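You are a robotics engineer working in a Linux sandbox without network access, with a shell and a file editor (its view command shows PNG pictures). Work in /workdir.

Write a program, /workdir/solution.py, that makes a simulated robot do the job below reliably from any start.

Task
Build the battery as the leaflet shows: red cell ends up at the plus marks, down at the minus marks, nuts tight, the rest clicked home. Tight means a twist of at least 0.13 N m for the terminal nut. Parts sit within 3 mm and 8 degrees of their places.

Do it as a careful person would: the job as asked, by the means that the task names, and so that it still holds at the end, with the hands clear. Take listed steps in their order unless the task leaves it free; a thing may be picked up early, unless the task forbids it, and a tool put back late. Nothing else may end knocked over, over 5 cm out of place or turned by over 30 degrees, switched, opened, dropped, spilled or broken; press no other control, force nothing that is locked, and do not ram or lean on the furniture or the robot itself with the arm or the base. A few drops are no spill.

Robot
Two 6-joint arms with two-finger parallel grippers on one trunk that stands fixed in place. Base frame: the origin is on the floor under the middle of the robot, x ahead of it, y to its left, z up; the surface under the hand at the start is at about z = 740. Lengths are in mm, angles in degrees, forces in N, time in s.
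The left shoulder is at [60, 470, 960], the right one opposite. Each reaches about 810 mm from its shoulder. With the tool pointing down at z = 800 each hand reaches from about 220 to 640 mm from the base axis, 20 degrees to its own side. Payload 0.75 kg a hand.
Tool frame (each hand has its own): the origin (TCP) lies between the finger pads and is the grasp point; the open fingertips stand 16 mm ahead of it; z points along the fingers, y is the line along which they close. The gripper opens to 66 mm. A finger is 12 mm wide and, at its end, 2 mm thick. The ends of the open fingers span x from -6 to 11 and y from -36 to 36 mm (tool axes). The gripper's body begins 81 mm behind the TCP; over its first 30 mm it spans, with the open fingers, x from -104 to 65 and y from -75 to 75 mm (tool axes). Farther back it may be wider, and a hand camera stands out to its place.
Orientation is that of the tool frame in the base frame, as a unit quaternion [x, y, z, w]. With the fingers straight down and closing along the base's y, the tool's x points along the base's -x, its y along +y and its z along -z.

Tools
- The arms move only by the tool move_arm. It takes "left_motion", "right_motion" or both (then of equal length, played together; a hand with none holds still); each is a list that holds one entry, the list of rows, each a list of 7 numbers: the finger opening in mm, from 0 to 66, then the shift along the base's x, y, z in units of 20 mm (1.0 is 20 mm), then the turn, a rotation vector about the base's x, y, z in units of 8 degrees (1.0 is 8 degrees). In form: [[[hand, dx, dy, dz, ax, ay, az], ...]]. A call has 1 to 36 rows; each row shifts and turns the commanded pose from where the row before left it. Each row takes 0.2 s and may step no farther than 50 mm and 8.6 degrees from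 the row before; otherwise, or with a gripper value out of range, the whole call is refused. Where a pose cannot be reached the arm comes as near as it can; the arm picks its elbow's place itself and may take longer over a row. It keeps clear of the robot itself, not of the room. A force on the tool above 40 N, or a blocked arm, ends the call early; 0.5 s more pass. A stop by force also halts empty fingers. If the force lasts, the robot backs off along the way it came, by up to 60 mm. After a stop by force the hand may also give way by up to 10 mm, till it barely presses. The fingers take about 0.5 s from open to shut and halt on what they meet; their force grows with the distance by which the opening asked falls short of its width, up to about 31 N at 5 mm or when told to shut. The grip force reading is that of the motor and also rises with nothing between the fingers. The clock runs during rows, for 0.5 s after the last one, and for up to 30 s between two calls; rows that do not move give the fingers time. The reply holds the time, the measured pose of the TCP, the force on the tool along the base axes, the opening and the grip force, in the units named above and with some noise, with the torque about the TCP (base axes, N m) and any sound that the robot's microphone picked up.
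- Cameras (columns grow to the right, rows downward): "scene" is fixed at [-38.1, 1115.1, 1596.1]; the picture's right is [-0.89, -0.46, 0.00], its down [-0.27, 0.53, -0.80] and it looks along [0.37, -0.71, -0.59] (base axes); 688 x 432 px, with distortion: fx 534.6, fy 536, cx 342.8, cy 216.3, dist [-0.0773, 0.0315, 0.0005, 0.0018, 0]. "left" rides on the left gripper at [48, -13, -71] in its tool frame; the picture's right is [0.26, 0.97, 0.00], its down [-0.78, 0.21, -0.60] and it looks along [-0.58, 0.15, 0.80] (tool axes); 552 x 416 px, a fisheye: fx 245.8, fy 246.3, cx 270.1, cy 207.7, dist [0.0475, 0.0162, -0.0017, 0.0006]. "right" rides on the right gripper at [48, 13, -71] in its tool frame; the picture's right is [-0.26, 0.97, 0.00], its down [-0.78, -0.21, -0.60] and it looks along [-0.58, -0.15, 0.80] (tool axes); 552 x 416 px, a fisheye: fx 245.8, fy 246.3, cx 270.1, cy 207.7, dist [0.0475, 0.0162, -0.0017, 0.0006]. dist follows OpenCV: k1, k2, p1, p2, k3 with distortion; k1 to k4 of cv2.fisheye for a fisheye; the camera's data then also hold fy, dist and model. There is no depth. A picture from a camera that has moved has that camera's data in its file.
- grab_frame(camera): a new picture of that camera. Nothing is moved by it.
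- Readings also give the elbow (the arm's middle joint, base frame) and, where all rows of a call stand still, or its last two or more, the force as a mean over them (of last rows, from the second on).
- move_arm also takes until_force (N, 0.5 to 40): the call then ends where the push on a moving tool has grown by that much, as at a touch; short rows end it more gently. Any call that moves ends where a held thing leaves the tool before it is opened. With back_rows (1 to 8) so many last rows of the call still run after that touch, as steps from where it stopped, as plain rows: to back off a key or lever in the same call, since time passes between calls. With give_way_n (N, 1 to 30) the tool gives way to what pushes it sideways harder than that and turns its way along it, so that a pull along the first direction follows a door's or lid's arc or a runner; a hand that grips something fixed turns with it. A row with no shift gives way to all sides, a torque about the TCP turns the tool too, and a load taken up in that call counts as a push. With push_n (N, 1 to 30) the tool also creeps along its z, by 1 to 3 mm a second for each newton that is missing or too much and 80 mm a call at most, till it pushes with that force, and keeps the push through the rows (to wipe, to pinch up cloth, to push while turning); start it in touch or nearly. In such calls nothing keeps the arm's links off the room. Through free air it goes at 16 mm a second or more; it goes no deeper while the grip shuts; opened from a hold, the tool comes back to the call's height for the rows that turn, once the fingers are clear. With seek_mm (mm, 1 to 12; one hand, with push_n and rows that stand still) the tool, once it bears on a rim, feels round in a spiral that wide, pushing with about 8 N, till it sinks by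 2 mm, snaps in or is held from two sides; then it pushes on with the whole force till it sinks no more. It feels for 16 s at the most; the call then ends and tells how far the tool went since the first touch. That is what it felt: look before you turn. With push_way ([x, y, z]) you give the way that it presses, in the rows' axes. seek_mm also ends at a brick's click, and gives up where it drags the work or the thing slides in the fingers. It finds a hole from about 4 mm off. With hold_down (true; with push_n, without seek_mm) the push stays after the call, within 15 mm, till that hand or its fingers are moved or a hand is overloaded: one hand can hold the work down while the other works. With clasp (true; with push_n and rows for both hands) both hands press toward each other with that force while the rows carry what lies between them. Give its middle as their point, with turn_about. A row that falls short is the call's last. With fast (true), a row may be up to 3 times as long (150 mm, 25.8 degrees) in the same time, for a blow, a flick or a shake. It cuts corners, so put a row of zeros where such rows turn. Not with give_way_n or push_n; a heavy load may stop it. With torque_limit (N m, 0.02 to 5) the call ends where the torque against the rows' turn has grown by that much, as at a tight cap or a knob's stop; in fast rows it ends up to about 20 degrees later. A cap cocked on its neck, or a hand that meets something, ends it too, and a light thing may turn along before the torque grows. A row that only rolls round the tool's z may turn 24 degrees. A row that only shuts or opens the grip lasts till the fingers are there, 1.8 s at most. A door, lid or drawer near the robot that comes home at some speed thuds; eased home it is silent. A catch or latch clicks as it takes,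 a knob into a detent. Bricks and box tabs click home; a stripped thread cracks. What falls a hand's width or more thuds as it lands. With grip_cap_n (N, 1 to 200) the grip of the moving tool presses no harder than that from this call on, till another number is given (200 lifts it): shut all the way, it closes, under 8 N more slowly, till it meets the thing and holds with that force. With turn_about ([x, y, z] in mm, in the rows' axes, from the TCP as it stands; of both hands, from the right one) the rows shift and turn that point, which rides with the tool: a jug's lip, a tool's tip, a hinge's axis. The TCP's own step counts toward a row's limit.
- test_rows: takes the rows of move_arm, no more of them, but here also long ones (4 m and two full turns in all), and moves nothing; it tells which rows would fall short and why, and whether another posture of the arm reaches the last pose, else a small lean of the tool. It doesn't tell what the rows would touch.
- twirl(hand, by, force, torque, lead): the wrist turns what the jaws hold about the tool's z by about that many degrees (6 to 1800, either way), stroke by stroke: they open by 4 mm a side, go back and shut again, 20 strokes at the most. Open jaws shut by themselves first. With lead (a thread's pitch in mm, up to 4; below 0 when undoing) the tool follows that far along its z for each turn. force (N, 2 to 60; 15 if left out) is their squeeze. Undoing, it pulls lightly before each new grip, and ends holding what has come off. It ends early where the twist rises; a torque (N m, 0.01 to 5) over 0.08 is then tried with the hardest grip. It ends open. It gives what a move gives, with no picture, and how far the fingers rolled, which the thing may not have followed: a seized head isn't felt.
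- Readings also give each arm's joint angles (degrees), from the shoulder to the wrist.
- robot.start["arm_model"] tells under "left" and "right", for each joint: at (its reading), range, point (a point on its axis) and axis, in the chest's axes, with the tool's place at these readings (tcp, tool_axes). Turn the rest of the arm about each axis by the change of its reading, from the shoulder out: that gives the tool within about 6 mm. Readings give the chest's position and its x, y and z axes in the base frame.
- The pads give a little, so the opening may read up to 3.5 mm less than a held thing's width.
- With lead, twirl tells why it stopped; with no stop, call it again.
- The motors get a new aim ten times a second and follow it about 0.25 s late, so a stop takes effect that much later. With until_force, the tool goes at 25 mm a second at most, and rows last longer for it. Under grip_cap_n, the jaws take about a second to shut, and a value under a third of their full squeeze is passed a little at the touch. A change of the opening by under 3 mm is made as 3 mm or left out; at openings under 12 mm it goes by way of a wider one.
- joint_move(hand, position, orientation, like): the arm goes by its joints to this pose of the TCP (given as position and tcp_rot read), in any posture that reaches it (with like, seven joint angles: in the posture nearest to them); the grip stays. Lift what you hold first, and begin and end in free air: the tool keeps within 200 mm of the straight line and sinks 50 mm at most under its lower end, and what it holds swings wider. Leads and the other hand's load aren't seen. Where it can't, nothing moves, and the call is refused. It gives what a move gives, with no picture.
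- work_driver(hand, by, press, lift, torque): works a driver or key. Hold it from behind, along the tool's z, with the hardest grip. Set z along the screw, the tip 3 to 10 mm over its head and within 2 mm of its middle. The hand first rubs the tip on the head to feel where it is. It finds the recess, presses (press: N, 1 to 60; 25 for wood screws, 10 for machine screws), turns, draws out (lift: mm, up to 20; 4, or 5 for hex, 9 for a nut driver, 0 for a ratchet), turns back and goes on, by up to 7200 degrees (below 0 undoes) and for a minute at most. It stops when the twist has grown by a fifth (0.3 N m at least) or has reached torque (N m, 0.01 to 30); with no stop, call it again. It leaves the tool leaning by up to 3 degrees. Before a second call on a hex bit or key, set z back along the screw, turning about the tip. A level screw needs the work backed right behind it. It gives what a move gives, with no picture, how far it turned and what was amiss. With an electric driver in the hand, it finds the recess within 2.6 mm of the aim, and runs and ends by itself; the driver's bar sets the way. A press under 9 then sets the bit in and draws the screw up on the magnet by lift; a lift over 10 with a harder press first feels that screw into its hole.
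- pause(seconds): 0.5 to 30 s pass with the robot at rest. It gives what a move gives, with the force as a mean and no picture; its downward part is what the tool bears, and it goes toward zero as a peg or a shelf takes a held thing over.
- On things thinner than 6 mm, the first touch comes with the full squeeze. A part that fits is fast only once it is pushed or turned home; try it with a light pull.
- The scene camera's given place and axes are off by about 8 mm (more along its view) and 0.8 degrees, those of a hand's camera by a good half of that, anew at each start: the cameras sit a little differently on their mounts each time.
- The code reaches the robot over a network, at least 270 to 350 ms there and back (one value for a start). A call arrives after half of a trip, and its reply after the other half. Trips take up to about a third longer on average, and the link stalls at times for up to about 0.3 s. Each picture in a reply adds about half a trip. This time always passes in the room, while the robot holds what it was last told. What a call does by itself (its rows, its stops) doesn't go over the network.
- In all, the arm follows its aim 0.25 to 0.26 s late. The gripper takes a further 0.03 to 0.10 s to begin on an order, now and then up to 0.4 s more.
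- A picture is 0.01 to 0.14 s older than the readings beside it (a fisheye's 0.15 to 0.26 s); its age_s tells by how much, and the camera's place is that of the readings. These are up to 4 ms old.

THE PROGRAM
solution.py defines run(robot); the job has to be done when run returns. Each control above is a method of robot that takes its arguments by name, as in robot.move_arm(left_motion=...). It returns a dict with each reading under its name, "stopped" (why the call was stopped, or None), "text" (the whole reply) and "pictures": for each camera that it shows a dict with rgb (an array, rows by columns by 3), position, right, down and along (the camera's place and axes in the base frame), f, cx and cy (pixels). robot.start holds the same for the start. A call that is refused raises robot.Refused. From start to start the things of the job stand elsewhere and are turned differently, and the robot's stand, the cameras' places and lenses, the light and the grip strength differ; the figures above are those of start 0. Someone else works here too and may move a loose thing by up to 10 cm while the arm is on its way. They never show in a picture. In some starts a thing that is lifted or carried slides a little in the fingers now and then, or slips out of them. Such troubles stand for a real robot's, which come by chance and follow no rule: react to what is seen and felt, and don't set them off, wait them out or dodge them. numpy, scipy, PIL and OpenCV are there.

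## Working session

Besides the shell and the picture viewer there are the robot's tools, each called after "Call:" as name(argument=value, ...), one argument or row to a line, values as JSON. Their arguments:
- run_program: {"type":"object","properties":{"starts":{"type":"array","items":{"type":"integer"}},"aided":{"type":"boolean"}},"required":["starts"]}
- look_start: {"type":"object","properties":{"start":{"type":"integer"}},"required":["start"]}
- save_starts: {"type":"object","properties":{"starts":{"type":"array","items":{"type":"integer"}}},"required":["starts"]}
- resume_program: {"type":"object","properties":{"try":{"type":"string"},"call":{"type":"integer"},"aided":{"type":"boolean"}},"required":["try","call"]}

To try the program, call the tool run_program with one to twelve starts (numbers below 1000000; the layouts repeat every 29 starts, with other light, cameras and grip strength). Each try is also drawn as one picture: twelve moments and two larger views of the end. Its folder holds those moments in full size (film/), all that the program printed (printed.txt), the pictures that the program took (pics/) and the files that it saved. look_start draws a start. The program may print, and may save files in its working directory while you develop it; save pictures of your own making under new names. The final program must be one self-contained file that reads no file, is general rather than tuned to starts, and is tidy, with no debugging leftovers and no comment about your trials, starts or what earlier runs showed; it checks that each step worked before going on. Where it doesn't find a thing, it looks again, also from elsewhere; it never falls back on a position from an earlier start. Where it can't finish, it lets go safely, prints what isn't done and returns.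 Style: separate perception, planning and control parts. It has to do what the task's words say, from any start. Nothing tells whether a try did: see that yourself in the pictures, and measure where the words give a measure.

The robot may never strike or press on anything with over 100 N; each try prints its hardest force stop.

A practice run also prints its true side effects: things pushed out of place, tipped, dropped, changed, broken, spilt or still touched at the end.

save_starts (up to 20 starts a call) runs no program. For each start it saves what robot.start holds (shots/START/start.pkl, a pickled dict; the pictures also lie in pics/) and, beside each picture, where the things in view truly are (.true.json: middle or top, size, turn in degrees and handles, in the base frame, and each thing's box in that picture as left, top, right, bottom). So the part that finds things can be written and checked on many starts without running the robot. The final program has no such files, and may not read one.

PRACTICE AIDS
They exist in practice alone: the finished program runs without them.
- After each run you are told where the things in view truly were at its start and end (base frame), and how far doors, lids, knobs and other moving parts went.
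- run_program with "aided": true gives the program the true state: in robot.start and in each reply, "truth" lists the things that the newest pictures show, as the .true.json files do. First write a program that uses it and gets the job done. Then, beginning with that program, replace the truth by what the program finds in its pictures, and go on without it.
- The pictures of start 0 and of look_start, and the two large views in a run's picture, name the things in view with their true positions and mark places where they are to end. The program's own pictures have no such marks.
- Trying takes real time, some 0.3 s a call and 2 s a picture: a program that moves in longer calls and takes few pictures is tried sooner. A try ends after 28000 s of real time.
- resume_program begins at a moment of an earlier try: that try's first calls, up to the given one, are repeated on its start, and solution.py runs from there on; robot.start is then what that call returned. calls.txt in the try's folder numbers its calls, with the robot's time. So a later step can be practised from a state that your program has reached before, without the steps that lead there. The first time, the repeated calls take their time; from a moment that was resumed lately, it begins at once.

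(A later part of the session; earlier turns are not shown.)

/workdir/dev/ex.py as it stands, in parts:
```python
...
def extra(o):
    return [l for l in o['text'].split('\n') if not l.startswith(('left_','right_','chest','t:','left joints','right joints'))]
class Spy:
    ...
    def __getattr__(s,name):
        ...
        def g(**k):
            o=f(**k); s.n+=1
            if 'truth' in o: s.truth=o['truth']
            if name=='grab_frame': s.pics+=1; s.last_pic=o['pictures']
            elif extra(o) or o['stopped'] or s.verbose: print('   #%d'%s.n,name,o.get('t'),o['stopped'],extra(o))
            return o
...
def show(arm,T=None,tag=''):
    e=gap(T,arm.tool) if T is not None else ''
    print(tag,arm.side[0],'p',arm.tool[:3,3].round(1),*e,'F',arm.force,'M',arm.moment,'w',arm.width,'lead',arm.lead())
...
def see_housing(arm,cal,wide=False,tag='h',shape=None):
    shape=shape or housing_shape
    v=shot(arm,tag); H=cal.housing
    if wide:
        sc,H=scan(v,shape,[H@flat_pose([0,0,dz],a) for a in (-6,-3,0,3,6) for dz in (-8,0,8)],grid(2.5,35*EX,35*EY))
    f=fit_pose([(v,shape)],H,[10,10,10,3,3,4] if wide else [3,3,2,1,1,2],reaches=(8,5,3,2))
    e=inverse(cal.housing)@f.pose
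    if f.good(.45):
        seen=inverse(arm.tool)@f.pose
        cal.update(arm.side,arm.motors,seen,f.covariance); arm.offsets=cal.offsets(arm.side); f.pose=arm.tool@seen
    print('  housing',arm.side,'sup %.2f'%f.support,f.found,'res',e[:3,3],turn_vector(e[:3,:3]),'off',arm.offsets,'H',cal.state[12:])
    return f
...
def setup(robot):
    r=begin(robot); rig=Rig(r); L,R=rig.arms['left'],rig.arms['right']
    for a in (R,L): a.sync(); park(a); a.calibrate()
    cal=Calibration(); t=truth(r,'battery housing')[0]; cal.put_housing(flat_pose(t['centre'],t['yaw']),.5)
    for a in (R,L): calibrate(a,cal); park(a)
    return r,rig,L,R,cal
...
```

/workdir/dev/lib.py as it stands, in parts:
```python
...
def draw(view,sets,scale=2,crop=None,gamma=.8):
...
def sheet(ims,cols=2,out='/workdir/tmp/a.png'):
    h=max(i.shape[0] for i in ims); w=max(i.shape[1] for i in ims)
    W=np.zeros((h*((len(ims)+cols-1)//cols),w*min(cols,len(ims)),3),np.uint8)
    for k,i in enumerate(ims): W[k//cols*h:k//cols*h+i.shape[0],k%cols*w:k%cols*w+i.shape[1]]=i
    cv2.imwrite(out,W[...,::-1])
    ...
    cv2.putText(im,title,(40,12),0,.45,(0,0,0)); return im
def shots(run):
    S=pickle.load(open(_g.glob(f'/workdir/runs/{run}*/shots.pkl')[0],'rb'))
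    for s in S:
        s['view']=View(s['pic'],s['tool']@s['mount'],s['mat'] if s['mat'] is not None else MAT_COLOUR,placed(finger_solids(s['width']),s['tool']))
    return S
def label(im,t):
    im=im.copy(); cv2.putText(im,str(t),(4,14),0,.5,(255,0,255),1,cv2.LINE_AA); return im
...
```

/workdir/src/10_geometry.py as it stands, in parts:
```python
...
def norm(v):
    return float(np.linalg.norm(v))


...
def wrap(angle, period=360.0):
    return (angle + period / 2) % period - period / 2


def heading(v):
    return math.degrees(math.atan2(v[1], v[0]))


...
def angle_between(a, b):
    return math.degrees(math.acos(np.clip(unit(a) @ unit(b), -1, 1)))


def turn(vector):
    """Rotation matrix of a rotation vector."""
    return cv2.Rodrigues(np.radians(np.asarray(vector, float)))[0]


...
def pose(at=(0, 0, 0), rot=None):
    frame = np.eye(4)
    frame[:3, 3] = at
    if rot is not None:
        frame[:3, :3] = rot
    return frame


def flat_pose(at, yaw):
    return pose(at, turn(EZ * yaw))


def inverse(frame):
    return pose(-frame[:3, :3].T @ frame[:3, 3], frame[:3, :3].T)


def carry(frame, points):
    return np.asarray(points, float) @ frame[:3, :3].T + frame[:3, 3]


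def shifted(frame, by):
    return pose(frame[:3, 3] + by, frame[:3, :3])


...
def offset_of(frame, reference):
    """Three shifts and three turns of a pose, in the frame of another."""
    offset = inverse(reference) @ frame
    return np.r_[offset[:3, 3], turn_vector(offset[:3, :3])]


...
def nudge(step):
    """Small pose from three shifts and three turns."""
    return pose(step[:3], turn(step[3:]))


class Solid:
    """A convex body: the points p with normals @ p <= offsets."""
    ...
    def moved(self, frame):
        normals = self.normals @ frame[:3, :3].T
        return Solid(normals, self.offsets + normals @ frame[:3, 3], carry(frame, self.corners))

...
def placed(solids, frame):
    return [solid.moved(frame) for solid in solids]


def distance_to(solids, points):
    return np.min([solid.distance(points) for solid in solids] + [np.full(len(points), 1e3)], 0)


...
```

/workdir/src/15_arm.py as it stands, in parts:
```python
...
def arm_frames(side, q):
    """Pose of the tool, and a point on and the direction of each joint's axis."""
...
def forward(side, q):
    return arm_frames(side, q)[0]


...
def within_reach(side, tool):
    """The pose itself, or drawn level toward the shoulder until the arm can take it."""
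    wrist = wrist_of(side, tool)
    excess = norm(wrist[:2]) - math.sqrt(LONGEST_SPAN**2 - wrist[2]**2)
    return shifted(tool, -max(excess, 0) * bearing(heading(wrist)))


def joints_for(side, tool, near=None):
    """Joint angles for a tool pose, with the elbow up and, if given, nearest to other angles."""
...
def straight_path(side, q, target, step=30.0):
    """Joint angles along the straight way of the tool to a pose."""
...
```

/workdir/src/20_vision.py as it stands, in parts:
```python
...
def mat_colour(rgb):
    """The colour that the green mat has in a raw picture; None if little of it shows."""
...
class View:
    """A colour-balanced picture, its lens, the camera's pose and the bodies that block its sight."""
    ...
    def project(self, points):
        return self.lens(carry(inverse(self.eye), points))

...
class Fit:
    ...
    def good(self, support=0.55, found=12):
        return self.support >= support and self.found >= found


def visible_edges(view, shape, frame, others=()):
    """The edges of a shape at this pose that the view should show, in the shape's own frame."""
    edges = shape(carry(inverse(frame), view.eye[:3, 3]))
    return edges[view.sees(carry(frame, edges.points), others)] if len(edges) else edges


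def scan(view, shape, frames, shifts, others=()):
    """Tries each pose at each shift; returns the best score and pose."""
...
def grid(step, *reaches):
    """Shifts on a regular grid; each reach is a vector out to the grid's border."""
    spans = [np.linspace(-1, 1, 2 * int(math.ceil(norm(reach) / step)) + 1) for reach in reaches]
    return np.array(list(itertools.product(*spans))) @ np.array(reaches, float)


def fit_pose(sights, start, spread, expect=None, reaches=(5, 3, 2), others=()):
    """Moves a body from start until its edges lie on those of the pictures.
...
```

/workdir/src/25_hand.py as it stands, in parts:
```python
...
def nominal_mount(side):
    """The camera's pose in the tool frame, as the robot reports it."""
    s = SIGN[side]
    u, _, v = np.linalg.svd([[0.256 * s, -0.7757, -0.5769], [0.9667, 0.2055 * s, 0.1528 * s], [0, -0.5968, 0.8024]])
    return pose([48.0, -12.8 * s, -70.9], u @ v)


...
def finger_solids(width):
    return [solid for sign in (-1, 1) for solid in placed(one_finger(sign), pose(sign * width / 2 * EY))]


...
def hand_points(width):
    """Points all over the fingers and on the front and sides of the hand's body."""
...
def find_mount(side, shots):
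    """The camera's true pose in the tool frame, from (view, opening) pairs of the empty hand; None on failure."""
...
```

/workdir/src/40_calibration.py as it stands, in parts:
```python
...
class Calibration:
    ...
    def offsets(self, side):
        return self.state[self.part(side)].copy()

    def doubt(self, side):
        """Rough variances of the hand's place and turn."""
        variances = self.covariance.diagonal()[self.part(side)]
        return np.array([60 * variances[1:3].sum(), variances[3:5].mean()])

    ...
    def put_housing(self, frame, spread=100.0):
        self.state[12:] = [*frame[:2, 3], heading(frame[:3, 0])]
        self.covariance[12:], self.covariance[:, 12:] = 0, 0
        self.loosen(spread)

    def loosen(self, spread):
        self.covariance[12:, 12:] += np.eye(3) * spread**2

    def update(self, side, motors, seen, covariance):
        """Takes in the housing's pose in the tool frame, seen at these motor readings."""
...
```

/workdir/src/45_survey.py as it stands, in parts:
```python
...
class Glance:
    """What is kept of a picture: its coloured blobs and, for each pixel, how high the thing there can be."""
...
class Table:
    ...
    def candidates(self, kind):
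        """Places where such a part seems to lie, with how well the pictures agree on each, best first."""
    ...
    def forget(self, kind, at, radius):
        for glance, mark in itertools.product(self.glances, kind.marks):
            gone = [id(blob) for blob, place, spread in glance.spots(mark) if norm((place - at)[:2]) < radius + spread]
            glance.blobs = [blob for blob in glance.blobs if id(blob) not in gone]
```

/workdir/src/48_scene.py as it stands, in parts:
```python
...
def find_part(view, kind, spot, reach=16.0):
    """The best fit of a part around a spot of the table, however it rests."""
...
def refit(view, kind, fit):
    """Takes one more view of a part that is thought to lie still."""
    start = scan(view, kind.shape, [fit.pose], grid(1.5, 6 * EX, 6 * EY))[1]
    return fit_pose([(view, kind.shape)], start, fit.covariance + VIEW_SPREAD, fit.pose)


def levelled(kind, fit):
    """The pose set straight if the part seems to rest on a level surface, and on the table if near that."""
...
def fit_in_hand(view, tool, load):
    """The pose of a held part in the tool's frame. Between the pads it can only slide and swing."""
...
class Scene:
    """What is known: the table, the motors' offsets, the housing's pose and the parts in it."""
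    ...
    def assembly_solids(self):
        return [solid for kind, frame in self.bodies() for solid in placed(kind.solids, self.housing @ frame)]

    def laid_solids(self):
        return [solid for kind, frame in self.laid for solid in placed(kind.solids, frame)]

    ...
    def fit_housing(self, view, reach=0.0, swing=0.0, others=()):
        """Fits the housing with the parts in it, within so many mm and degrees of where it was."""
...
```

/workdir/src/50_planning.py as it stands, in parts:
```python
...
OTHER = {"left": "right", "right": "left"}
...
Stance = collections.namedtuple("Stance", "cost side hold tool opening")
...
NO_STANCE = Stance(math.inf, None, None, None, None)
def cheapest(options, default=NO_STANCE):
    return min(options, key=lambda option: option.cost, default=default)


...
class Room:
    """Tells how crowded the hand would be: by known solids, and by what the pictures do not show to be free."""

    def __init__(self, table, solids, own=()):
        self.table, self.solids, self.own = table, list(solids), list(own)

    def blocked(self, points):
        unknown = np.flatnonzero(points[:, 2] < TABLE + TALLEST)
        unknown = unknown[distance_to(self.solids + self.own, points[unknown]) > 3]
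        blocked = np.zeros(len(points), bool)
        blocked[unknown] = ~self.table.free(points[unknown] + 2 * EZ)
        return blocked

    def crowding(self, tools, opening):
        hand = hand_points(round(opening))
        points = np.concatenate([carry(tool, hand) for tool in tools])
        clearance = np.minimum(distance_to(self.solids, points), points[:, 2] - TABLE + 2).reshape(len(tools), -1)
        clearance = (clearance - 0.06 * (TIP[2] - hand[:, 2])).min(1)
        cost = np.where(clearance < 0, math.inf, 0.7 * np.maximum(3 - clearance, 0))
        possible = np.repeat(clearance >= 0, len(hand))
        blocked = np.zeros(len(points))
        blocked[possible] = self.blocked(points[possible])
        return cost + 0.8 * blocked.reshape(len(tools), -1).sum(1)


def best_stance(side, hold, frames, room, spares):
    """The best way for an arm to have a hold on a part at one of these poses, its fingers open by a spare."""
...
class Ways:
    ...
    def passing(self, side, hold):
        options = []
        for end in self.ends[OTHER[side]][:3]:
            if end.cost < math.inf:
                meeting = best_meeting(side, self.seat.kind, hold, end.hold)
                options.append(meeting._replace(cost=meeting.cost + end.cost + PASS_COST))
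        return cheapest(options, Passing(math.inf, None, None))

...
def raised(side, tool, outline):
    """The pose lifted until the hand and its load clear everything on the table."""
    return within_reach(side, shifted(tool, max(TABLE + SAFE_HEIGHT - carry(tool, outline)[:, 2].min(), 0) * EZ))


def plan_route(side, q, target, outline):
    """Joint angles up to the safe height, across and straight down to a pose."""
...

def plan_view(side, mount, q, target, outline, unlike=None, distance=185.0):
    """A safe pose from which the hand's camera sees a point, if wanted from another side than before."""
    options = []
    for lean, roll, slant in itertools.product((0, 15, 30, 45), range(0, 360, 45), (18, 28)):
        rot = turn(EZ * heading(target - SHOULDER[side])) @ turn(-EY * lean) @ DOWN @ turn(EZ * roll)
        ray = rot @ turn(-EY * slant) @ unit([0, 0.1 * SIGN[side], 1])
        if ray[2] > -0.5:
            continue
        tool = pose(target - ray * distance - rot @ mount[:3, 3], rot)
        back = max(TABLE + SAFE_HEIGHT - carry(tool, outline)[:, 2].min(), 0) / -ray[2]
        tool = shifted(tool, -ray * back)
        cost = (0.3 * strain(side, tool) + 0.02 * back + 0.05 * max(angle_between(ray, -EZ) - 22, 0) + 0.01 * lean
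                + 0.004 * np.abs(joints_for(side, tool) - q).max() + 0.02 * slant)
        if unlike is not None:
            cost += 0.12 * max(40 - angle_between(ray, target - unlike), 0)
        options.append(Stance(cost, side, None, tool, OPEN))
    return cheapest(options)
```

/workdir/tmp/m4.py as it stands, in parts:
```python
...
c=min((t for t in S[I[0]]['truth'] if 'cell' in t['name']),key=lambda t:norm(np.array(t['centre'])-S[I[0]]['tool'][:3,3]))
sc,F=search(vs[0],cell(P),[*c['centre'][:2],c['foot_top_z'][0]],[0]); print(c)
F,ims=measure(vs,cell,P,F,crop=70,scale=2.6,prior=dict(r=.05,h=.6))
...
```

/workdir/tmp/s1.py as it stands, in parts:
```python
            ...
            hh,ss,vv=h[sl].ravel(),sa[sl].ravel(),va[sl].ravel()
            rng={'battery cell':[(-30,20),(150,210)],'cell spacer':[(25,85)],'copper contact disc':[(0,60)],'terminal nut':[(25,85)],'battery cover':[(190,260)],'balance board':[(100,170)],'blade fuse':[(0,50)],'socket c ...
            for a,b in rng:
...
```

```bash
cd /workdir; python - <<'E'
p='src/50_planning.py'; s=open(p).read()
s=s.replace('''def plan_view(side, mount, q, target, outline, unlike=None, distance=185.0):
    """A safe pose from which the hand's camera sees a point, if wanted from another side than before."""''','''def plan_view(side, mount, q, target, outline, before=(), distance=185.0):
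    """A safe pose from which the hand's camera sees a point, unlike the camera's poses before."""''')
s=s.replace('''        if unlike is not None:
            cost += 0.12 * max(40 - angle_between(ray, target - unlike), 0)
''','''        for eye in before:
            cost += 0.1 * max(35 - angle_between(ray, target - eye[:3, 3]), 0)
            cost += 0.03 * max(70 - norm(gap(eye, tool @ mount)[1]), 0)
''')
open(p,'w').write(s)
E
cat > src/55_layout.py <<'E'
# ======================================================================================
# PLANNING 2: where to build, and where to put a part down
# ======================================================================================

PLAN_STEP = 5.0
PLAN_ORIGIN = np.array([150.0, -600.0])
PLAN_SIZE = (100, 241)


def outline_of(kind, frame):
    """Points all over what a part covers of the table."""
    low, high = kind.corners.min(0), kind.corners.max(0)
    spans = [np.linspace(a, b, 2 + int(b - a) // 12) for a, b in zip(low, high)]
    points = carry(frame, list(itertools.product(*spans)))
    return np.unique(np.round(points[:, :2]), axis=0)


class FloorPlan:
    """A map of the table with the distance from each place to what is not known to be free."""

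    def __init__(self, room, ignore=(), avoid=()):
        cells = np.indices(PLAN_SIZE).reshape(2, -1).T * PLAN_STEP + PLAN_ORIGIN
        points = np.column_stack([cells, np.full(len(cells), TABLE + 3)])
        free = room.table.free(points) | (distance_to(room.own, points) < 12)
        for at, radius in ignore:
            free |= np.linalg.norm(cells - at[:2], axis=1) < radius
        free &= (distance_to(room.solids + list(avoid), points) > 0) & (cells[:, 0] > TABLE_X[0])
        free = cv2.morphologyEx(free.reshape(PLAN_SIZE).astype(np.uint8), cv2.MORPH_CLOSE, np.ones((2, 2), np.uint8))
        self.cells = cells
        self.distances = cv2.distanceTransform(np.pad(free, 1), cv2.DIST_L2, 5)[1:-1, 1:-1] * PLAN_STEP

    def clearance(self, points):
        index = np.clip(np.round((points[..., :2] - PLAN_ORIGIN) / PLAN_STEP).astype(int), 0, np.array(PLAN_SIZE) - 1)
        return self.distances[index[..., 0], index[..., 1]]


def footprint(frame, margin):
    return Solid.box((-91 - margin, 91 + margin), (-27.5 - margin, 27.5 + margin), (-5, TALLEST)).moved(frame)


def reach_cost(frame, sides):
    """How hard the seats are to reach with the housing at a pose; sides tells which arm brings each kind."""
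    cost = 0.0
    for seat in SEATS:
        at = carry(frame, seat.pose[:3, 3])
        distances = {side: norm((at - SHOULDER[side])[:2]) for side in SIDES}
        distance = max(distances.values()) if seat.kind not in sides else distances[sides[seat.kind]]
        cost += 0.01 * max(distance - 500, 0) + 0.06 * max(distance - 555, 0)
    return cost


def building_sites(plan, loose, sides):
    """Poses for the housing within reach of both arms, best first, with the loose parts that lie in the way."""
    sites = []
    for yaw in range(0, 360, 15):
        outline = outline_of(HOUSING, flat_pose((0, 0, 0), yaw))
        for x, y in itertools.product(range(230, 400, 10), range(-80, 81, 10)):
            clearance = plan.clearance(outline + [x, y]).min()
            if clearance < 10:
                continue
            frame = flat_pose((x, y, TABLE), yaw)
            gaps = [np.linalg.norm(outline + [x, y] - at[:2], axis=1).min() - kind.radius * 0.7 for kind, at in loose]
            in_way = [part for part, room in zip(loose, gaps) if room < 25]
            cost = (reach_cost(frame, sides) + 0.06 * max(35 - clearance, 0) + 3 * len(in_way)
                    + 0.03 * sum(50 - room for room in gaps if 25 <= room < 50))
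            sites.append((cost, frame, in_way))
    return sorted(sites, key=lambda site: site[0])


def plan_put_down(side, kind, hold, room, plan, sides=SIDES):
    """A stance for setting a held part on a free spot, within easy reach of these arms."""
    rests = [(rest @ twin, cost) for rest, cost in kind.rests for twin in kind.twins
             if (rest @ twin @ hold.tool)[2, 2] < -0.69 and abs((rest @ twin @ hold.tool)[2, 1]) < 0.1]
    if not rests:
        return NO_STANCE
    rest = min(rests, key=lambda option: option[1] + (option[0] @ hold.tool)[2, 2])[0]
    distances = np.max([np.linalg.norm(plan.cells - SHOULDER[who][:2], axis=1) for who in sides], 0)
    spare = plan.distances.ravel() - kind.radius
    costs = (0.01 * np.abs(distances - 420) + 0.1 * np.maximum(distances - 560, 0) + 0.1 * np.maximum(35 - spare, 0)
             + 0.05 * np.maximum(250 - plan.cells[:, 0], 0) + np.where(spare < 5, math.inf, 0))
    options = []
    for _ in range(5):
        spot, cost = plan.cells[costs.argmin()], costs.min()
        frames = [flat_pose([*spot, TABLE], yaw) @ rest for yaw in range(0, 360, 15)]
        stance = best_stance(side, hold, frames, room, (10,))
        options.append(stance._replace(cost=stance.cost + cost))
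        costs[np.linalg.norm(plan.cells - spot, axis=1) < 40] = math.inf
    return cheapest(options)


E
cat > src/60_arm_control.py <<'E'
# ======================================================================================
# CONTROL 1: the arms
# ======================================================================================

ROW_SHIFT, ROW_TURN, MOST_ROWS = 20.0, 8.0, 36
LIGHT_JOINTS = [0, 3, 4, 5]
JOINT_STIFFNESS = np.array([0.75, 4.6, 4.0, 1.4, 0.65, 0.18])  # N m a degree

Load = collections.namedtuple("Load", "kind pose width")


def give_of(side, q):
    """How far each joint's command lies from its reading at rest (sag), and the friction around that."""
    load = max(0.0, (norm(arm_frames(side, q)[1][3, :2] - SHOULDER[side][:2]) - 110) / 285)
    return np.array([0, -load, -0.38, 0, -0.1, 0]), np.array([0.24, 0.2 + 0.34 * load, 0.36, 0.12, 0.1, 0.16])


def strain_for(side, q, force, point):
    """How far each joint's command must lie beyond the joint for a point of the tool to exert a force."""
    tool, points, axes = arm_frames(side, q)
    return np.cross(axes, carry(tool, point) - points) @ force / 1000 / JOINT_STIFFNESS


class Trouble(Exception):
    """A step did not work."""


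class Arm:
    """One arm. Poses given to it and taken from it are true ones: the motors' offsets are allowed for.

    Each joint rests short of its command by its sag and, against the way it last went, by its friction.
    The commanded pose (aim) is adrift after a call that was stopped or that moved the hand by itself.
    """

    def __init__(self, rig, side):
        self.rig, self.side = rig, side
        self.mount, self.mat = nominal_mount(side), None
        self.offsets, self.bias, self.strain = np.zeros(6), np.zeros(6), np.zeros(6)
        self.opening, self.load, self.parked, self.adrift = OPEN, None, False, True
        self.read(rig.reply)
        self.aim = self.reading

    def read(self, reply):
        def value(name):
            return np.array(reply[f"{self.side}_{name}"], float)

        self.reading = pose(value("position"), Rotation.from_quat(value("tcp_rot")).as_matrix())
        flip = -SIGN[self.side]
        self.told = value("joint angles")
        told = self.told[[0, 1, 3, 4, 5, 6]] * [flip, 1, 1, flip, 1, flip]
        solved = joints_for(self.side, self.reading, told)
        self.motors = told if np.abs(solved - told).max() > 1.5 else solved
        self.width = float(value("grip_width"))
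        self.force = value("mean force" if f"{self.side}_mean force" in reply else "force")
        self.moment = value("moment")

    @property
    def joints(self):
        return self.motors + self.offsets

    @property
    def tool(self):
        return forward(self.side, self.joints)

    @property
    def outline(self):
        """Points of the hand and its load, in the tool's frame."""
        points = hand_points(round(self.width))
        return np.vstack([points, carry(self.load.pose, self.load.kind.corners)]) if self.load else points

    def load_solids(self):
        return placed(self.load.kind.solids, self.tool @ self.load.pose) if self.load else []

    def lead(self):
        """By how much each joint's command lies beyond its reading, less the sag and the strain."""
        commanded = joints_for(self.side, self.aim, self.motors)
        return commanded - self.motors - give_of(self.side, self.joints)[0] - self.bias - self.strain

    def commands(self, path, exact, strain):
        """Commanded poses that make the joints follow a path in spite of sag and friction.

        The motors ignore a very short last step, so an exact path ends with a swing of the
        command that stays within the shoulder's friction.
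        """
        last, aims = self.joints, []
        way = np.clip(self.lead() / give_of(self.side, last)[1], -1, 1)
        for q, extra in zip(path, np.linspace(self.strain, strain, len(path) + 1)[1:]):
            moving = np.abs(q - last) > 0.05
            way, last = np.where(moving, np.sign(q - last), way), np.where(moving, q, last)
            sag, friction = give_of(self.side, q)
            aims.append(q - self.offsets + sag + self.bias + way * friction + extra)
        if exact:
            aims.insert(-1, aims[-1] - np.eye(6)[1] * math.copysign(2 * friction[1], way[1]))
            aims.insert(-2, aims[-1])
        return [forward(self.side, q) for q in aims]

    def rows(self, poses, still):
        rows, last = [], self.aim
        for frame in poses:
            shift, spin = gap(last, frame)
            count = max(1, math.ceil(norm(shift) / 49), math.ceil(norm(spin) / 8.5))
            rows += [[self.opening, *(shift / count / ROW_SHIFT), *(spin / count / ROW_TURN)]] * count
            last = frame
        rows += [[self.opening] + [0] * 6] * still
        return [[float(x) for x in row] for row in rows]

    def lose_aim(self):
        self.aim, self.strain, self.adrift = self.reading, np.zeros(6), True

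    def send(self, poses, still=0, **options):
        """Plays the commanded poses; tells whether they all ran."""
        rows = self.rows(poses, still)
        calls = math.ceil(len(rows) / MOST_ROWS)
        for part in np.array_split(np.array(rows), calls):
            reply = self.rig.call("move_arm", **{f"{self.side}_motion": [part.tolist()]}, **options)
            if reply["stopped"] or "out of reach" in reply["text"]:
                self.lose_aim()
                return False
        self.aim = poses[-1] if poses else self.aim
        return True

    def follow(self, path, free=True, still=0, force=(0, 0, 0), point=TIP):
        """Goes along a joint path, by its end exerting a force. In free air it learns from where it comes to rest."""
        strain = strain_for(self.side, path[-1], np.array(force, float), point)
        aims = self.commands(path, free, strain)
        self.strain, self.parked = strain, False
        done = self.send(aims, still)
        if done and free and not self.adrift:
            lead, friction = self.lead(), give_of(self.side, self.joints)[1]
            self.bias = np.clip(self.bias + lead - np.clip(lead, -friction, friction), -1, 1)
        return done

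    def line_to(self, target, step=30.0):
        return straight_path(self.side, self.joints, target, step)

    def bear(self, force, point=TIP, rows=6):
        """Stays where it is and brings its downward push to so many newtons."""
        return self.follow([self.joints] * rows, False, 2, -force * EZ, point)

    def settle(self, target, within=0.7, point=TIP, way=-EZ, tries=3):
        """Goes straight to a pose in free air, and puts a point of the tool exactly on its line along way."""
        across = np.eye(3) - 0.8 * np.outer(way, way)
        for _ in range(tries):
            tool = self.tool
            off, spin = carry(target, point) - carry(tool, point), gap(tool, target)[1]
            if norm(across @ off) < within and norm(spin) < 0.3 + within:
                break
            if not self.follow(self.line_to(target, 20)):
                raise Trouble(f"the {self.side} hand was stopped")

    def grip(self, opening):
        self.opening = float(np.clip(opening, 0, OPEN))
        self.send([], 1)
        return self.width

    def look(self, blinds=True):
        picture = self.rig.robot.grab_frame(camera=self.side)["pictures"][self.side]
        mat = mat_colour(picture["rgb"])
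        if mat is not None:
            self.mat = mat if self.mat is None else 0.7 * self.mat + 0.3 * mat
        tool = self.tool
        return View(picture, tool @ self.mount, MAT_COLOUR if self.mat is None else self.mat,
                    placed(finger_solids(self.width), tool) if blinds else (), self.side, self.motors)

    def sync(self):
        """Makes the commanded pose a known one again; the hand must be in free air."""
        frame = within_reach(self.side, forward(self.side, self.motors + give_of(self.side, self.joints)[0]))
        self.rig.call("joint_move", hand=self.side, position=frame[:3, 3].tolist(),
                      orientation=Rotation.from_matrix(frame[:3, :3]).as_quat().tolist(), like=self.told.tolist())
        self.aim, self.adrift = frame, False

    def find_camera(self):
        shots = []
        for opening in (22, 45, OPEN):
            self.opening = opening
            self.send([], 3)
            shots.append((self.look(), self.width))
        mount = find_mount(self.side, shots)
        if mount is not None:
            self.mount = mount
        return mount is not None


class Rig:
    """The robot with its two arms, its last reply and the number of clicks heard."""

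    def __init__(self, robot):
        self.robot, self.reply, self.clicks = robot, robot.start, 0
        self.arms = {side: Arm(self, side) for side in SIDES}

    def call(self, name, **arguments):
        self.reply = getattr(self.robot, name)(**arguments)
        self.clicks += "click" in self.reply["text"]
        for arm in self.arms.values():
            arm.read(self.reply)
        return self.reply


E
cat > src/70_skills.py <<'E'
# ======================================================================================
# CONTROL 2: going, looking, taking and putting down
# ======================================================================================

SURVEY = ((300, 470, 0), (300, 260, 0), (300, 40, 0), (520, 40, 25), (560, 250, 15), (560, 470, 10))
HOVER = 30.0


class Hands:
    """Both arms together with what is known of the scene."""

    def __init__(self, robot):
        self.rig, self.scene = Rig(robot), Scene()
        self.arms, self.housing_known = self.rig.arms, False

    def known_solids(self):
        return (self.scene.assembly_solids() if self.housing_known else []) + self.scene.laid_solids()

    def room(self, own=()):
        return Room(self.scene.table, self.known_solids(), own)

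    # ---- going

    def check_load(self, arm):
        if arm.load and arm.width < arm.load.width - 4:
            kind, arm.load = arm.load.kind, None
            raise Trouble(f"the {kind.name} slipped out of the {arm.side} hand")

    def move(self, arm, path, free=True):
        done = arm.follow(path, free)
        self.check_load(arm)
        if not done:
            raise Trouble(f"the {arm.side} hand was stopped")

    def rise(self, arm):
        """Goes straight up to the safe height, gently at first."""
        top = raised(arm.side, arm.tool, arm.outline)
        height = top[2, 3] - arm.tool[2, 3]
        if height > 4:
            path = arm.line_to(shifted(arm.tool, min(height, 35) * EZ), 12)
            self.move(arm, path if height < 35 else path[:-2] + straight_path(arm.side, path[-3], top, 30))
        if arm.adrift:
            arm.sync()

    def travel(self, arm, target, opening=None, alone=True):
        if alone:
            self.park(self.arms[OTHER[arm.side]])
        self.rise(arm)
        if opening is not None:
            arm.opening = opening
        self.move(arm, plan_route(arm.side, arm.joints, target, arm.outline))

    def park(self, arm):
        if not arm.parked:
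            self.travel(arm, pose([330, 400 * SIGN[arm.side], 975], DOWN), alone=False)
            arm.parked = True

    # ---- looking

    def look(self, arm):
        """A picture that is also kept for the map of the table."""
        view = arm.look()
        self.scene.table.glances.append(Glance(view, self.known_solids() + arm.load_solids()))
        return view

    def look_at(self, arm, target, before=(), distance=185.0):
        stance = plan_view(arm.side, arm.mount, arm.joints, target, arm.outline, before, distance)
        if stance.cost == math.inf:
            raise Trouble("a place is beyond the camera's reach")
        self.travel(arm, stance.tool, None if arm.load else OPEN)
        return self.look(arm)

    def nearest_arm(self, point):
        return min(self.arms.values(), key=lambda arm: norm(point - SHOULDER[arm.side]) + 25 * arm.parked)

    def survey(self, arm, twist=0):
        """Looks all over this arm's side of the table."""
        for x, y, lean in SURVEY:
            at = np.array([x, y * SIGN[arm.side], 985.0])
            roll = wrap(twist + (150 * SIGN[arm.side] if x > 400 else 0), 330)
            rot = turn(EZ * heading(at - SHOULDER[arm.side])) @ turn(-EY * lean) @ DOWN @ turn(EZ * roll)
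            self.travel(arm, pose(at, rot), None if arm.load else OPEN)
            self.look(arm)

    def learn_from(self, arm, fit):
        """Takes in a sighting of the housing; returns the housing's pose as this arm sees it now."""
        calibration, seen = self.scene.calibration, inverse(arm.tool) @ fit.pose
        off = offset_of(fit.pose, calibration.housing)
        if norm(off[:2]) > 2.5 + 2.5 * math.sqrt(calibration.doubt(arm.side)[0]):
            calibration.loosen(30)
        calibration.update(arm.side, arm.motors, seen, fit.covariance)
        trace("housing", arm.side, "%.2f" % fit.support, fit.found, off, "H", calibration.state[12:], "off", calibration.offsets(arm.side))
        for each in self.arms.values():
            each.offsets = calibration.offsets(each.side)
        for view in (glance.view for glance in self.scene.table.glances):
            view.eye = forward(view.side, view.motors + calibration.offsets(view.side)) @ self.arms[view.side].mount
        return arm.tool @ seen

    def see_housing(self, arm, view):
        """The housing's pose in a view, searched for ever more widely; None if it does not show."""
        for reach, swing in ((0, 0), (30, 8), (110, 32)):
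            fit = self.scene.fit_housing(view, reach, swing, arm.load_solids())
            if fit.good(0.5, 50):
                return self.learn_from(arm, fit)
            trace("no housing", reach, fit.support, fit.found)
        return None

    def calibrate(self, arm, count):
        """Looks at the housing from several sides; tells how often it showed."""
        eyes, seen = [], 0
        for _ in range(count):
            try:
                view = self.look_at(arm, carry(self.scene.housing, DECK * EZ), eyes, 200)
            except Trouble:
                break
            eyes.append(view.eye)
            seen += self.see_housing(arm, view) is not None
        return seen

    def locate(self, kind, spot):
        """A part near a spot, fitted in two close views; None if there is none."""
        arm = self.nearest_arm(spot)
        view = self.look_at(arm, np.array([*spot[:2], TABLE + kind.middle[2]]))
        fit = find_part(view, kind, spot)
        trace_fit("look", kind, fit, view)
        if not fit.good(0.45):
            return None
        view = self.look_at(arm, carry(fit.pose, kind.middle), [view.eye])
        fit = max(refit(view, kind, fit), find_part(view, kind, carry(fit.pose, kind.middle), 6), key=lambda f: f.good())
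        trace_fit("again", kind, fit, view)
        return fit if fit.good() else None

    def feel_load(self, arm, view):
        """Measures how the part lies in the hand."""
        fit = fit_in_hand(view, arm.tool, arm.load)
        trace_fit("held", arm.load.kind, fit, view, arm, offset_of(fit.pose, arm.load.pose))
        if fit.good(0.45):
            arm.load = arm.load._replace(pose=fit.pose)
        return fit.good(0.45)

    # ---- taking and putting down

    def close_on(self, arm, kind, frame, hold):
        """Shuts the fingers on a part, which they then centre and square between them."""
        width = arm.grip(0)
        trace("grip", width, hold.width, offset_of(arm.tool, frame @ hold.tool))
        if not hold.width - 4 < width < hold.width + 3:
            arm.grip(hold.width + 12)
            raise Trouble(f"the fingers missed the {kind.name}")
        off = offset_of(frame @ hold.tool, arm.tool) * [1, 0, 1, 0, 1, 0]
        arm.load = Load(kind, nudge(off) @ inverse(hold.tool), width)

    def take(self, kind, fit, stance):
        """Takes a part from the table and lifts it."""
        arm, frame = self.arms[stance.side], levelled(kind, fit)
        hold = stance.hold._replace(tool=inverse(frame) @ stance.tool)
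        self.travel(arm, shifted(stance.tool, HOVER * EZ), stance.opening)
        view = self.look(arm)
        fit = refit(view, kind, fit)
        trace_fit("hover", kind, fit, view)
        if not fit.good(0.5) or norm(carry(fit.pose, kind.middle) - carry(frame, kind.middle)) > 9:
            raise Trouble(f"the {kind.name} is no longer where it was")
        frame = levelled(kind, fit)
        target = frame @ hold.tool
        target[2, 3] += max(TABLE + 0.5 - carry(target, hand_points(0))[:, 2].min(), 0)
        arm.settle(shifted(target, 18 * EZ), 1.2)
        self.move(arm, arm.line_to(target, 10), False)
        if arm.tool[2, 3] > target[2, 3] + 4.5:
            raise Trouble(f"something is in the way at the {kind.name}")
        self.close_on(arm, kind, frame, hold)
        self.scene.table.forget(kind, carry(frame, kind.middle), 4)
        self.scene.laid = [(other, at) for other, at in self.scene.laid if norm(gap(at, frame)[0]) > 15]
        self.rise(arm)
        if not self.feel_load(arm, self.look(arm)):
            trace("load not seen")

    def let_go(self, arm, opening):
        arm.grip(opening)
        arm.load = None

    def put_down(self, arm, tool):
        """Sets the load on the table, at this pose of the tool."""
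        load = arm.load
        self.travel(arm, shifted(tool, 20 * EZ))
        frame = tool @ load.pose
        if self.feel_load(arm, arm.look()):
            tool = frame @ inverse(arm.load.pose)
        self.move(arm, arm.line_to(shifted(tool, -1.5 * EZ), 8), False)
        trace("put down", offset_of(arm.tool, tool))
        if arm.tool[2, 3] > tool[2, 3] + 4:
            raise Trouble(f"something lies under the {load.kind.name}")
        frame = arm.tool @ arm.load.pose
        arm.bear(0, rows=1)
        self.let_go(arm, load.width + 11)
        self.rise(arm)
        return frame

    def pass_over(self, giver, passing):
        """The other hand takes the load over in the air."""
        taker, kind, hold = self.arms[OTHER[giver.side]], giver.load.kind, passing.hold
        self.travel(giver, passing.frame @ inverse(giver.load.pose))
        self.feel_load(giver, giver.look())
        frame = giver.tool @ giver.load.pose
        self.travel(taker, frame @ hold.tool @ pose(-70 * EZ), hold.width + 14, alone=False)
        for back in (40, 22):
            taker.settle(frame @ hold.tool @ pose(-back * EZ), 1.0, way=taker.tool[:3, 2])
            view = taker.look()
            view.blinds += placed(finger_solids(giver.width) + HAND_BODY, giver.tool)
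            axes = taker.tool[:3, :3].T
            start = scan(view, kind.shape, [frame], grid(1.5, 8 * axes[0], 8 * axes[1]))[1]
            fit = fit_pose([(view, kind.shape)], start, [2.5, 2.5, 2.5, 1.2, 1.2, 1.2], frame)
            trace_fit("offered", kind, fit, view, None, offset_of(fit.pose, frame))
            frame = fit.pose if fit.good(0.4) else frame
        taker.settle(frame @ hold.tool @ pose(-18 * EZ), 1.0, way=taker.tool[:3, 2])
        self.move(taker, taker.line_to(frame @ hold.tool, 10), False)
        self.close_on(taker, kind, frame, hold)
        self.let_go(giver, giver.load.width + 14)
        self.move(giver, giver.line_to(giver.tool @ pose(-70 * EZ), 20))
        self.park(giver)
        self.feel_load(taker, taker.look())


E
cat > src/75_fitting.py <<'E'
# ======================================================================================
# CONTROL 3: fitting a held part into its seat
# ======================================================================================

class Fitting:
    """Brings the load of one arm into a seat."""

    def __init__(self, hands, seat, stance):
        self.hands, self.scene, self.seat, self.stance = hands, hands.scene, seat, stance
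        self.arm, self.housing = hands.arms[stance.side], hands.scene.housing
        self.goal = inverse(self.housing) @ shifted(stance.tool @ self.arm.load.pose, -seat.release * EZ)
        low = seat.kind.corners[np.argmin(seat.kind.corners @ self.goal[2, :3])]
        self.foot = np.array([0, 0, low[2]])

    def tool_at(self, height, aside=(0, 0)):
        """The tool's pose with the part so high above its seat."""
        return self.housing @ pose([*aside, height]) @ self.goal @ inverse(self.arm.load.pose)

    def place(self):
        """Where the part's foot is now, from its seat, along the housing's axes."""
        foot = carry(inverse(self.housing) @ self.arm.tool @ self.arm.load.pose, self.foot)
        return foot - carry(self.goal, self.foot)

    def best_sight(self):
        """A pose near the seat, at the safe height, from which the load hides little of the housing."""
        arm, options = self.arm, []
        above = raised(arm.side, self.tool_at(self.seat.travel + 20), arm.outline)
        view = copy.copy(self.scene.table.glances[-1].view)
        for shift in grid(60, 60 * EX, 60 * EY):
            tool = within_reach(arm.side, shifted(above, shift))
            view.eye = tool @ arm.mount
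            view.blinds = placed(finger_solids(arm.width) + placed(arm.load.kind.solids, arm.load.pose), tool)
            count = len(visible_edges(view, self.scene.assembly_shape, self.housing))
            options.append(Stance(0.5 * norm(shift) - min(count, 200), arm.side, None, tool, None))
        return cheapest(options).tool

    def approach(self):
        self.hands.travel(self.arm, self.best_sight())
        view = self.hands.look(self.arm)
        self.hands.feel_load(self.arm, view)
        housing = self.hands.see_housing(self.arm, view)
        if housing is None or norm(gap(housing, self.housing)[0]) > 12:
            raise Trouble("the housing is no longer where it was")
        self.housing = housing
        self.hands.travel(self.arm, self.tool_at(self.seat.travel + 8))

    def aim(self, aside=(0, 0)):
        """Lines the part up just above its seat's mouth."""
        arm = self.arm
        for _ in range(3):
            view = arm.look()
            self.hands.feel_load(arm, view)
            fit = fit_pose([(view, self.scene.assembly_shape)], self.housing, [1.5, 1.5, 1, 0.4, 0.4, 0.6],
                           others=arm.load_solids())
            trace_fit("aim", HOUSING, fit, view, None, offset_of(fit.pose, self.housing))
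            if fit.good(0.45, 25):
                self.housing = fit.pose
            target = self.tool_at(self.seat.travel + 4, aside)
            trace("aim", self.place(), gap(target, arm.tool)[1])
            if norm(self.place()[:2] - aside) < 0.6 and norm(gap(target, arm.tool)[1]) < 1:
                break
            arm.settle(target, 0.5, carry(arm.load.pose, self.foot))
            self.hands.check_load(arm)

    def lower(self, aside=(0, 0)):
        """Lowers the part stage by stage; returns the height at which it comes to rest."""
        heights = [*np.arange(self.seat.travel - 4, self.seat.release + 1, -7.0), self.seat.release - 1]
        for height in heights:
            self.arm.follow(self.arm.line_to(self.tool_at(height, aside), 5), False)
            self.hands.check_load(self.arm)
            trace("lower", height, self.place(), "F", self.arm.force)
            if self.place()[2] > height + 2.5:
                break
        self.scene.calibration.loosen(1.5)
        return self.place()[2]


E
cat > src/80_job.py <<'E'
# ======================================================================================
# CONTROL 4: the job, step by step
# ======================================================================================

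class Job:
    def __init__(self, robot):
        self.hands = Hands(robot)
        self.scene, self.arms = self.hands.scene, self.hands.arms

    def get_ready(self):
        for arm in (self.arms["right"], self.arms["left"]):
            self.hands.park(arm)
            if not any(arm.find_camera() for _ in range(3)):
                print(f"The {arm.side} fingers do not show clearly; the camera's given place is used.")
        for arm in self.arms.values():
            self.hands.survey(arm)
        self.find_housing()
        for arm in sorted(self.arms.values(), key=lambda arm: arm.parked):
            self.hands.calibrate(arm, 3)

    def find_housing(self):
        hands = self.hands
        for _, spot in self.scene.table.candidates(HOUSING)[:4]:
            arm = hands.nearest_arm(spot)
            view = hands.look_at(arm, spot, distance=220)
            fit = find_part(view, HOUSING, spot, 45)
            trace_fit("look", HOUSING, fit, view)
            if fit.good(0.5, 60):
                self.scene.calibration.put_housing(fit.pose)
                hands.learn_from(arm, fit)
                hands.housing_known = True
                return
        raise Trouble("the housing was not found")

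    def loose_parts(self):
        """The likeliest places of the parts that are still to be fitted."""
        parts, housing = [], footprint(self.scene.housing, 5)
        for kind in LOOSE_KINDS:
            wanted = sum(seat.kind is kind for seat in SEATS if seat not in self.scene.fitted)
            spots = [at for votes, at in self.scene.table.candidates(kind)
                     if votes > 1.5 and housing.distance(at[None])[0] > 0]
            parts += [(kind, at) for at in spots[:wanted]]
        return parts


E
cat > dev/trace.py <<'E'
"""development logging around the real program"""
from lib import *
import lib, copyreg, os, traceback
def extra(o):
    return [l for l in o['text'].split('\n') if not l.startswith(('left_','right_','chest','t:','left joints','right joints'))]
class Spy:
    def __init__(s,robot,n=0):
        s.r=robot; s.start=robot.start; s.Refused=robot.Refused; s.n=n; s.truth=robot.start.get('truth'); s.t=0
    def __getattr__(s,name):
        if name.startswith('__'): raise AttributeError(name)
        f=getattr(s.r,name)
        def g(**k):
            o=f(**k); s.n+=1
            if o.get('truth'): s.truth=o['truth']
            if name=='grab_frame': s.last_pic=o['pictures']
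            else:
                s.t=o.get('t',s.t)
                if extra(o) or o['stopped']: print('   #%d'%s.n,name,o.get('t'),o['stopped'],extra(o))
            return o
        return g
G=dict(spy=None,shots=[])
NAMES=dict(housing='battery housing',cell='battery cell',spacer='cell spacer',disc='copper contact disc',nut='terminal nut',cover='battery cover',board='balance board',fuse='fuse',cap='cap')
def fmt(a):
    if isinstance(a,np.ndarray): return '['+' '.join('%.1f'%x for x in a.ravel())+']'
    if isinstance(a,(float,np.floating)): return '%.1f'%a
    return str(a)
def trace(*a): print('  #%d'%G['spy'].n,*map(fmt,a))
def true_of(kind,frame):
    T=[t for t in G['spy'].truth or [] if NAMES[kind.name] in t['name']]
    if not T: return ''
    m=carry(frame,kind.middle); t=min(T,key=lambda t:norm(m-t['centre']))
    return 'err '+fmt(m-t['centre'])+' tilt %.0f/%s'%(angle_between(frame[:3,2],EZ),t['tilt'])+('' if kind.is_round else ' yaw %.1f'%wrap(heading(frame[:3,0])-t['yaw'],180))
def trace_fit(tag,kind,fit,view,arm=None,more=''):
    F=fit.pose if arm is None else arm.tool@fit.pose
    trace(tag,kind.name,'s%d'%(len(G['shots'])-1),'sup %.2f'%fit.support,fit.found,carry(F,kind.middle),true_of(kind,F),more)
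    G['shots'][-1].setdefault('fits',[]).append((tag,kind.name,F,fit.support))
lib.trace=trace; lib.trace_fit=trace_fit
_look=Arm.look
def look(arm,*a,**k):
    v=_look(arm,*a,**k); r=G['spy']; p=dict(r.last_pic[arm.side]); p['rgb']=cv2.imencode('.jpg',p['rgb'],[1,97,cv2.IMWRITE_JPEG_SAMPLING_FACTOR,cv2.IMWRITE_JPEG_SAMPLING_FACTOR_444])[1]
    G['shots'].append(dict(tag='',side=arm.side,pic=p,tool=arm.tool,mount=arm.mount,mat=arm.mat,width=arm.width,motors=arm.motors,truth=r.truth,n=r.n,
        load=arm.load and (arm.load.kind.name,arm.load.pose),fitted=[SEATS.index(s) for s in G['job'].scene.fitted],H=G['job'].scene.housing)); return v
Arm.look=look
KINDS={k.name:k for k in (HOUSING,)+LOOSE_KINDS}
def _kind(n): return KINDS[n]
def _seat(i): return SEATS[i]
def _none(): return None
copyreg.pickle(Kind,lambda k:(_kind,(k.name,))); copyreg.pickle(Seat,lambda s:(_seat,(SEATS.index(s),))); copyreg.pickle(Spy,lambda s:(_none,()))
def checkpoint(tag=''):
    job=G['job']; rig=job.hands.rig; reply=rig.reply; rig.reply={'text':''}
    import gzip
    with gzip.open('state_%d.pkl.gz'%G['spy'].n,'wb',1) as f: pickle.dump(job,f)
    rig.reply=reply; print('== checkpoint',G['spy'].n,tag,'t=%.0f'%G['spy'].t,'real %.0f'%(time.time()-G['t0']))
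def load_state(run,n):
    import gzip
    return pickle.load(gzip.open(_g.glob(f'/workdir/runs/{run}*/state_{n}.pkl.gz')[0]))
import glob as _g
def begin(robot,run=None,n=0):
    sys.stdout=open('log.txt','w',buffering=1); G['spy']=spy=Spy(robot,n); G['t0']=time.time()
    if run is None: job=Job(spy)
    else:
        job=load_state(run,n); job.hands.rig.robot=spy
    G['job']=job; return job
def finish():
    pickle.dump(G['shots'],open('shots.pkl','wb')); print('calls',G['spy'].n,'t',G['spy'].t,'real %.0f'%(time.time()-G['t0']))
def state(*names):
    G['spy'].grab_frame(camera='scene')
    for t in G['spy'].truth:
        if any(n in t['name'] for n in names): print('   truth',t['name'],t['centre'],t['yaw'],t['tilt'],t['foot_top_z'])
def overlay(run,pick,cols=4,scale=2.5,size=90):
    S=shots(run,pick); ims=[]
    for i,s in zip(pick,S):
        v=s['view']; sets=[]; c=v.size/2; sc=Scene(); sc.fitted=[SEATS[k] for k in s['fitted']]
        for tag,name,F,sup in s.get('fits',[]):
            k=KINDS[name]; shape=sc.assembly_shape if name=='housing' else k.shape
            others=placed(KINDS[s['load'][0]].solids,s['tool']@s['load'][1]) if s['load'] and name=='housing' else ()
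            e=visible_edges(v,shape,F,others); sets.append((v.project(carry(F,e.points)),(255,0,255) if name!='housing' else (0,0,255)))
            if name!='housing' or len(sets)==1: c=v.project(carry(F,k.middle))
        c=np.clip(c,size,np.maximum(v.size-size,size))
        ims.append(label(draw(v,sets,scale,(c[0]-size,c[1]-size,c[0]+size,c[1]+size)),'%d %s'%(i,[(f[0],f[1],round(f[3],2)) for f in s.get('fits',[])])))
    sheet(ims,cols)
E
python - <<'E'
p='/workdir/dev/lib.py'; s=open(p).read()
old=s[s.index("def shots(run):"):s.index("def label(")]
s=s.replace(old,'''def shots(run,pick=None):
    S=pickle.load(open(sorted(_g.glob(f'/workdir/runs/{run}*/shots.pkl'))[0],'rb'))
    if pick is not None: S=[S[i] for i in pick]
    for s in S:
        if s['pic']['rgb'].ndim<3: s['pic']['rgb']=cv2.imdecode(s['pic']['rgb'],1)
        s['view']=View(s['pic'],s['tool']@s['mount'],s['mat'] if s['mat'] is not None else MAT_COLOUR,placed(finger_solids(s['width']),s['tool']),s['side'],s['motors'])
    return S
''')
open(p,'w').write(s)
E
mv dev/trace.py dev/tr.py
cat > solution.py <<'E'
import sys; sys.path.insert(0,'/workdir/dev')
from tr import *
def run(robot):
  job=begin(robot)
  try:
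    job.get_ready(); checkpoint('ready')
    parts=job.loose_parts()
    for k,at in parts: print(k.name,at.round())
    for k in (NUT,DISC,FUSE,BOARD,CAP,SPACER,COVER):
        for kk,at in parts:
            if kk is k:
                try: job.hands.locate(k,at)
                except Trouble as e: print('TROUBLE',e)
  except Exception: traceback.print_exc(file=sys.stdout)
  finally: finish()
E
python -c "
import sys; sys.path.insert(0,'/workdir/dev')
from tr import *"
```

```text
(no output)
```

Call:
run_program(
  starts=[2,12],
  aided=true,
)

```text
start 2: the program ran to its end; ended at 209 s after 91 calls; force stops 0; side effects: none; picture: runs/017_start2/film.png
truly, at the start (base frame, mm): battery housing middle [583.0, -94.0, 786.0], turned -170.0 degrees; battery cell middle [356.0, 335.0, 775.0], turned 32.0 degrees; battery cell middle [415.0, 245.0, 779.0], turned -85.0 degrees; battery cell middle [419.0, 195.0, 779.0], turned -85.0 degrees; battery cell middle [423.0, 145.0, 779.0], turned -85.0 degrees; battery cell middle [684.0, 342.0, 775.0], turned 36.0 degrees; battery cell middle [500.0, 286.0, 775.0], turned 20.0 degrees; battery cell middle [460.0, 88.0, 775.0], turned -177.0 degrees; battery cell middle [475.0, 149.0, 779.0], turned -85.0 degrees; cell spacer middle [395.0, -59.0, 746.0], turned 85.0 degrees; copper contact disc middle [305.0, -208.0, 746.0], turned -178.0 degrees; copper contact disc middle [310.0, -351.0, 746.0], turned -169.0 degrees; terminal nut middle [435.0, -236.0, 761.0], turned -95.0 degrees; terminal nut middle [396.0, -271.0, 750.0], turned 91.0 degrees; battery cover middle [660.0, -387.0, 755.0], turned 66.0 degrees; balance board middle [482.0, -378.0, 762.0], turned -95.0 degrees
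truly, at the end (base frame, mm): battery housing middle [583.0, -94.0, 786.0], turned -170.0 degrees; battery cell middle [356.0, 335.0, 775.0], turned 32.0 degrees; battery cell middle [415.0, 245.0, 779.0], turned -85.0 degrees; battery cell middle [419.0, 195.0, 779.0], turned -85.0 degrees; battery cell middle [423.0, 145.0, 779.0], turned -85.0 degrees; battery cell middle [684.0, 342.0, 775.0], turned 36.0 degrees; battery cell middle [500.0, 286.0, 775.0], turned 20.0 degrees; battery cell middle [460.0, 88.0, 775.0], turned -177.0 degrees; battery cell middle [475.0, 149.0, 779.0], turned -85.0 degrees; cell spacer middle [395.0, -59.0, 746.0], turned 85.0 degrees; copper contact disc middle [305.0, -208.0, 746.0], turned -178.0 degrees; copper contact disc middle [310.0, -351.0, 746.0], turned -169.0 degrees; terminal nut middle [435.0, -236.0, 761.0], turned -95.0 degrees; terminal nut middle [396.0, -271.0, 750.0], turned 91.0 degrees; battery cover middle [660.0, -387.0, 755.0], turned 66.0 degrees; balance board middle [482.0, -378.0, 762.0], turned -95.0 degrees

start 12: the program ran to its end; ended at 246 s after 96 calls; force stops 0; side effects: none; picture: runs/017_start12/film.png
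truly, at the start (base frame, mm): battery housing middle [350.0, 134.0, 786.0], turned 27.0 degrees; battery cell middle [444.0, 450.0, 779.0], turned -90.0 degrees; battery cell middle [444.0, 400.0, 779.0], turned -90.0 degrees; battery cell middle [456.0, 234.0, 775.0], turned -148.0 degrees; battery cell middle [380.0, 308.0, 775.0], turned 47.0 degrees; battery cell middle [558.0, 470.0, 775.0], turned 180.0 degrees; battery cell middle [496.0, 400.0, 779.0], turned -90.0 degrees; battery cell middle [609.0, 236.0, 775.0], turned 94.0 degrees; battery cell middle [522.0, 98.0, 775.0], turned 109.0 degrees; cell spacer middle [655.0, 461.0, 755.0], turned 42.0 degrees; copper contact disc middle [321.0, -66.0, 746.0], turned -78.0 degrees; copper contact disc middle [368.0, -204.0, 746.0], turned -157.0 degrees; terminal nut middle [472.0, 27.0, 747.0], turned 122.0 degrees; terminal nut middle [485.0, 10.0, 747.0], turned 35.0 degrees; battery cover middle [739.0, -232.0, 755.0], turned -16.0 degrees; balance board middle [523.0, -190.0, 762.0], turned -100.0 degrees
truly, at the end (base frame, mm): battery housing middle [350.0, 134.0, 786.0], turned 27.0 degrees; battery cell middle [444.0, 450.0, 779.0], turned -90.0 degrees; battery cell middle [444.0, 400.0, 779.0], turned -90.0 degrees; battery cell middle [456.0, 234.0, 775.0], turned -148.0 degrees; battery cell middle [380.0, 308.0, 775.0], turned 47.0 degrees; battery cell middle [558.0, 470.0, 775.0], turned 180.0 degrees; battery cell middle [496.0, 400.0, 779.0], turned -90.0 degrees; battery cell middle [609.0, 236.0, 775.0], turned 94.0 degrees; battery cell middle [522.0, 98.0, 775.0], turned 109.0 degrees; cell spacer middle [655.0, 461.0, 755.0], turned 42.0 degrees; copper contact disc middle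 [321.0, -66.0, 746.0], turned -78.0 degrees; copper contact disc middle [368.0, -204.0, 746.0], turned -157.0 degrees; battery cover middle [739.0, -232.0, 755.0], turned -16.0 degrees; blade fuse middle [419.0, 30.0, 744.0], turned 177.0 degrees; socket cap middle [528.0, 45.0, 748.0], turned -166.0 degrees; fittings holder middle [509.0, -119.0, 750.0], turned -100.0 degrees
```

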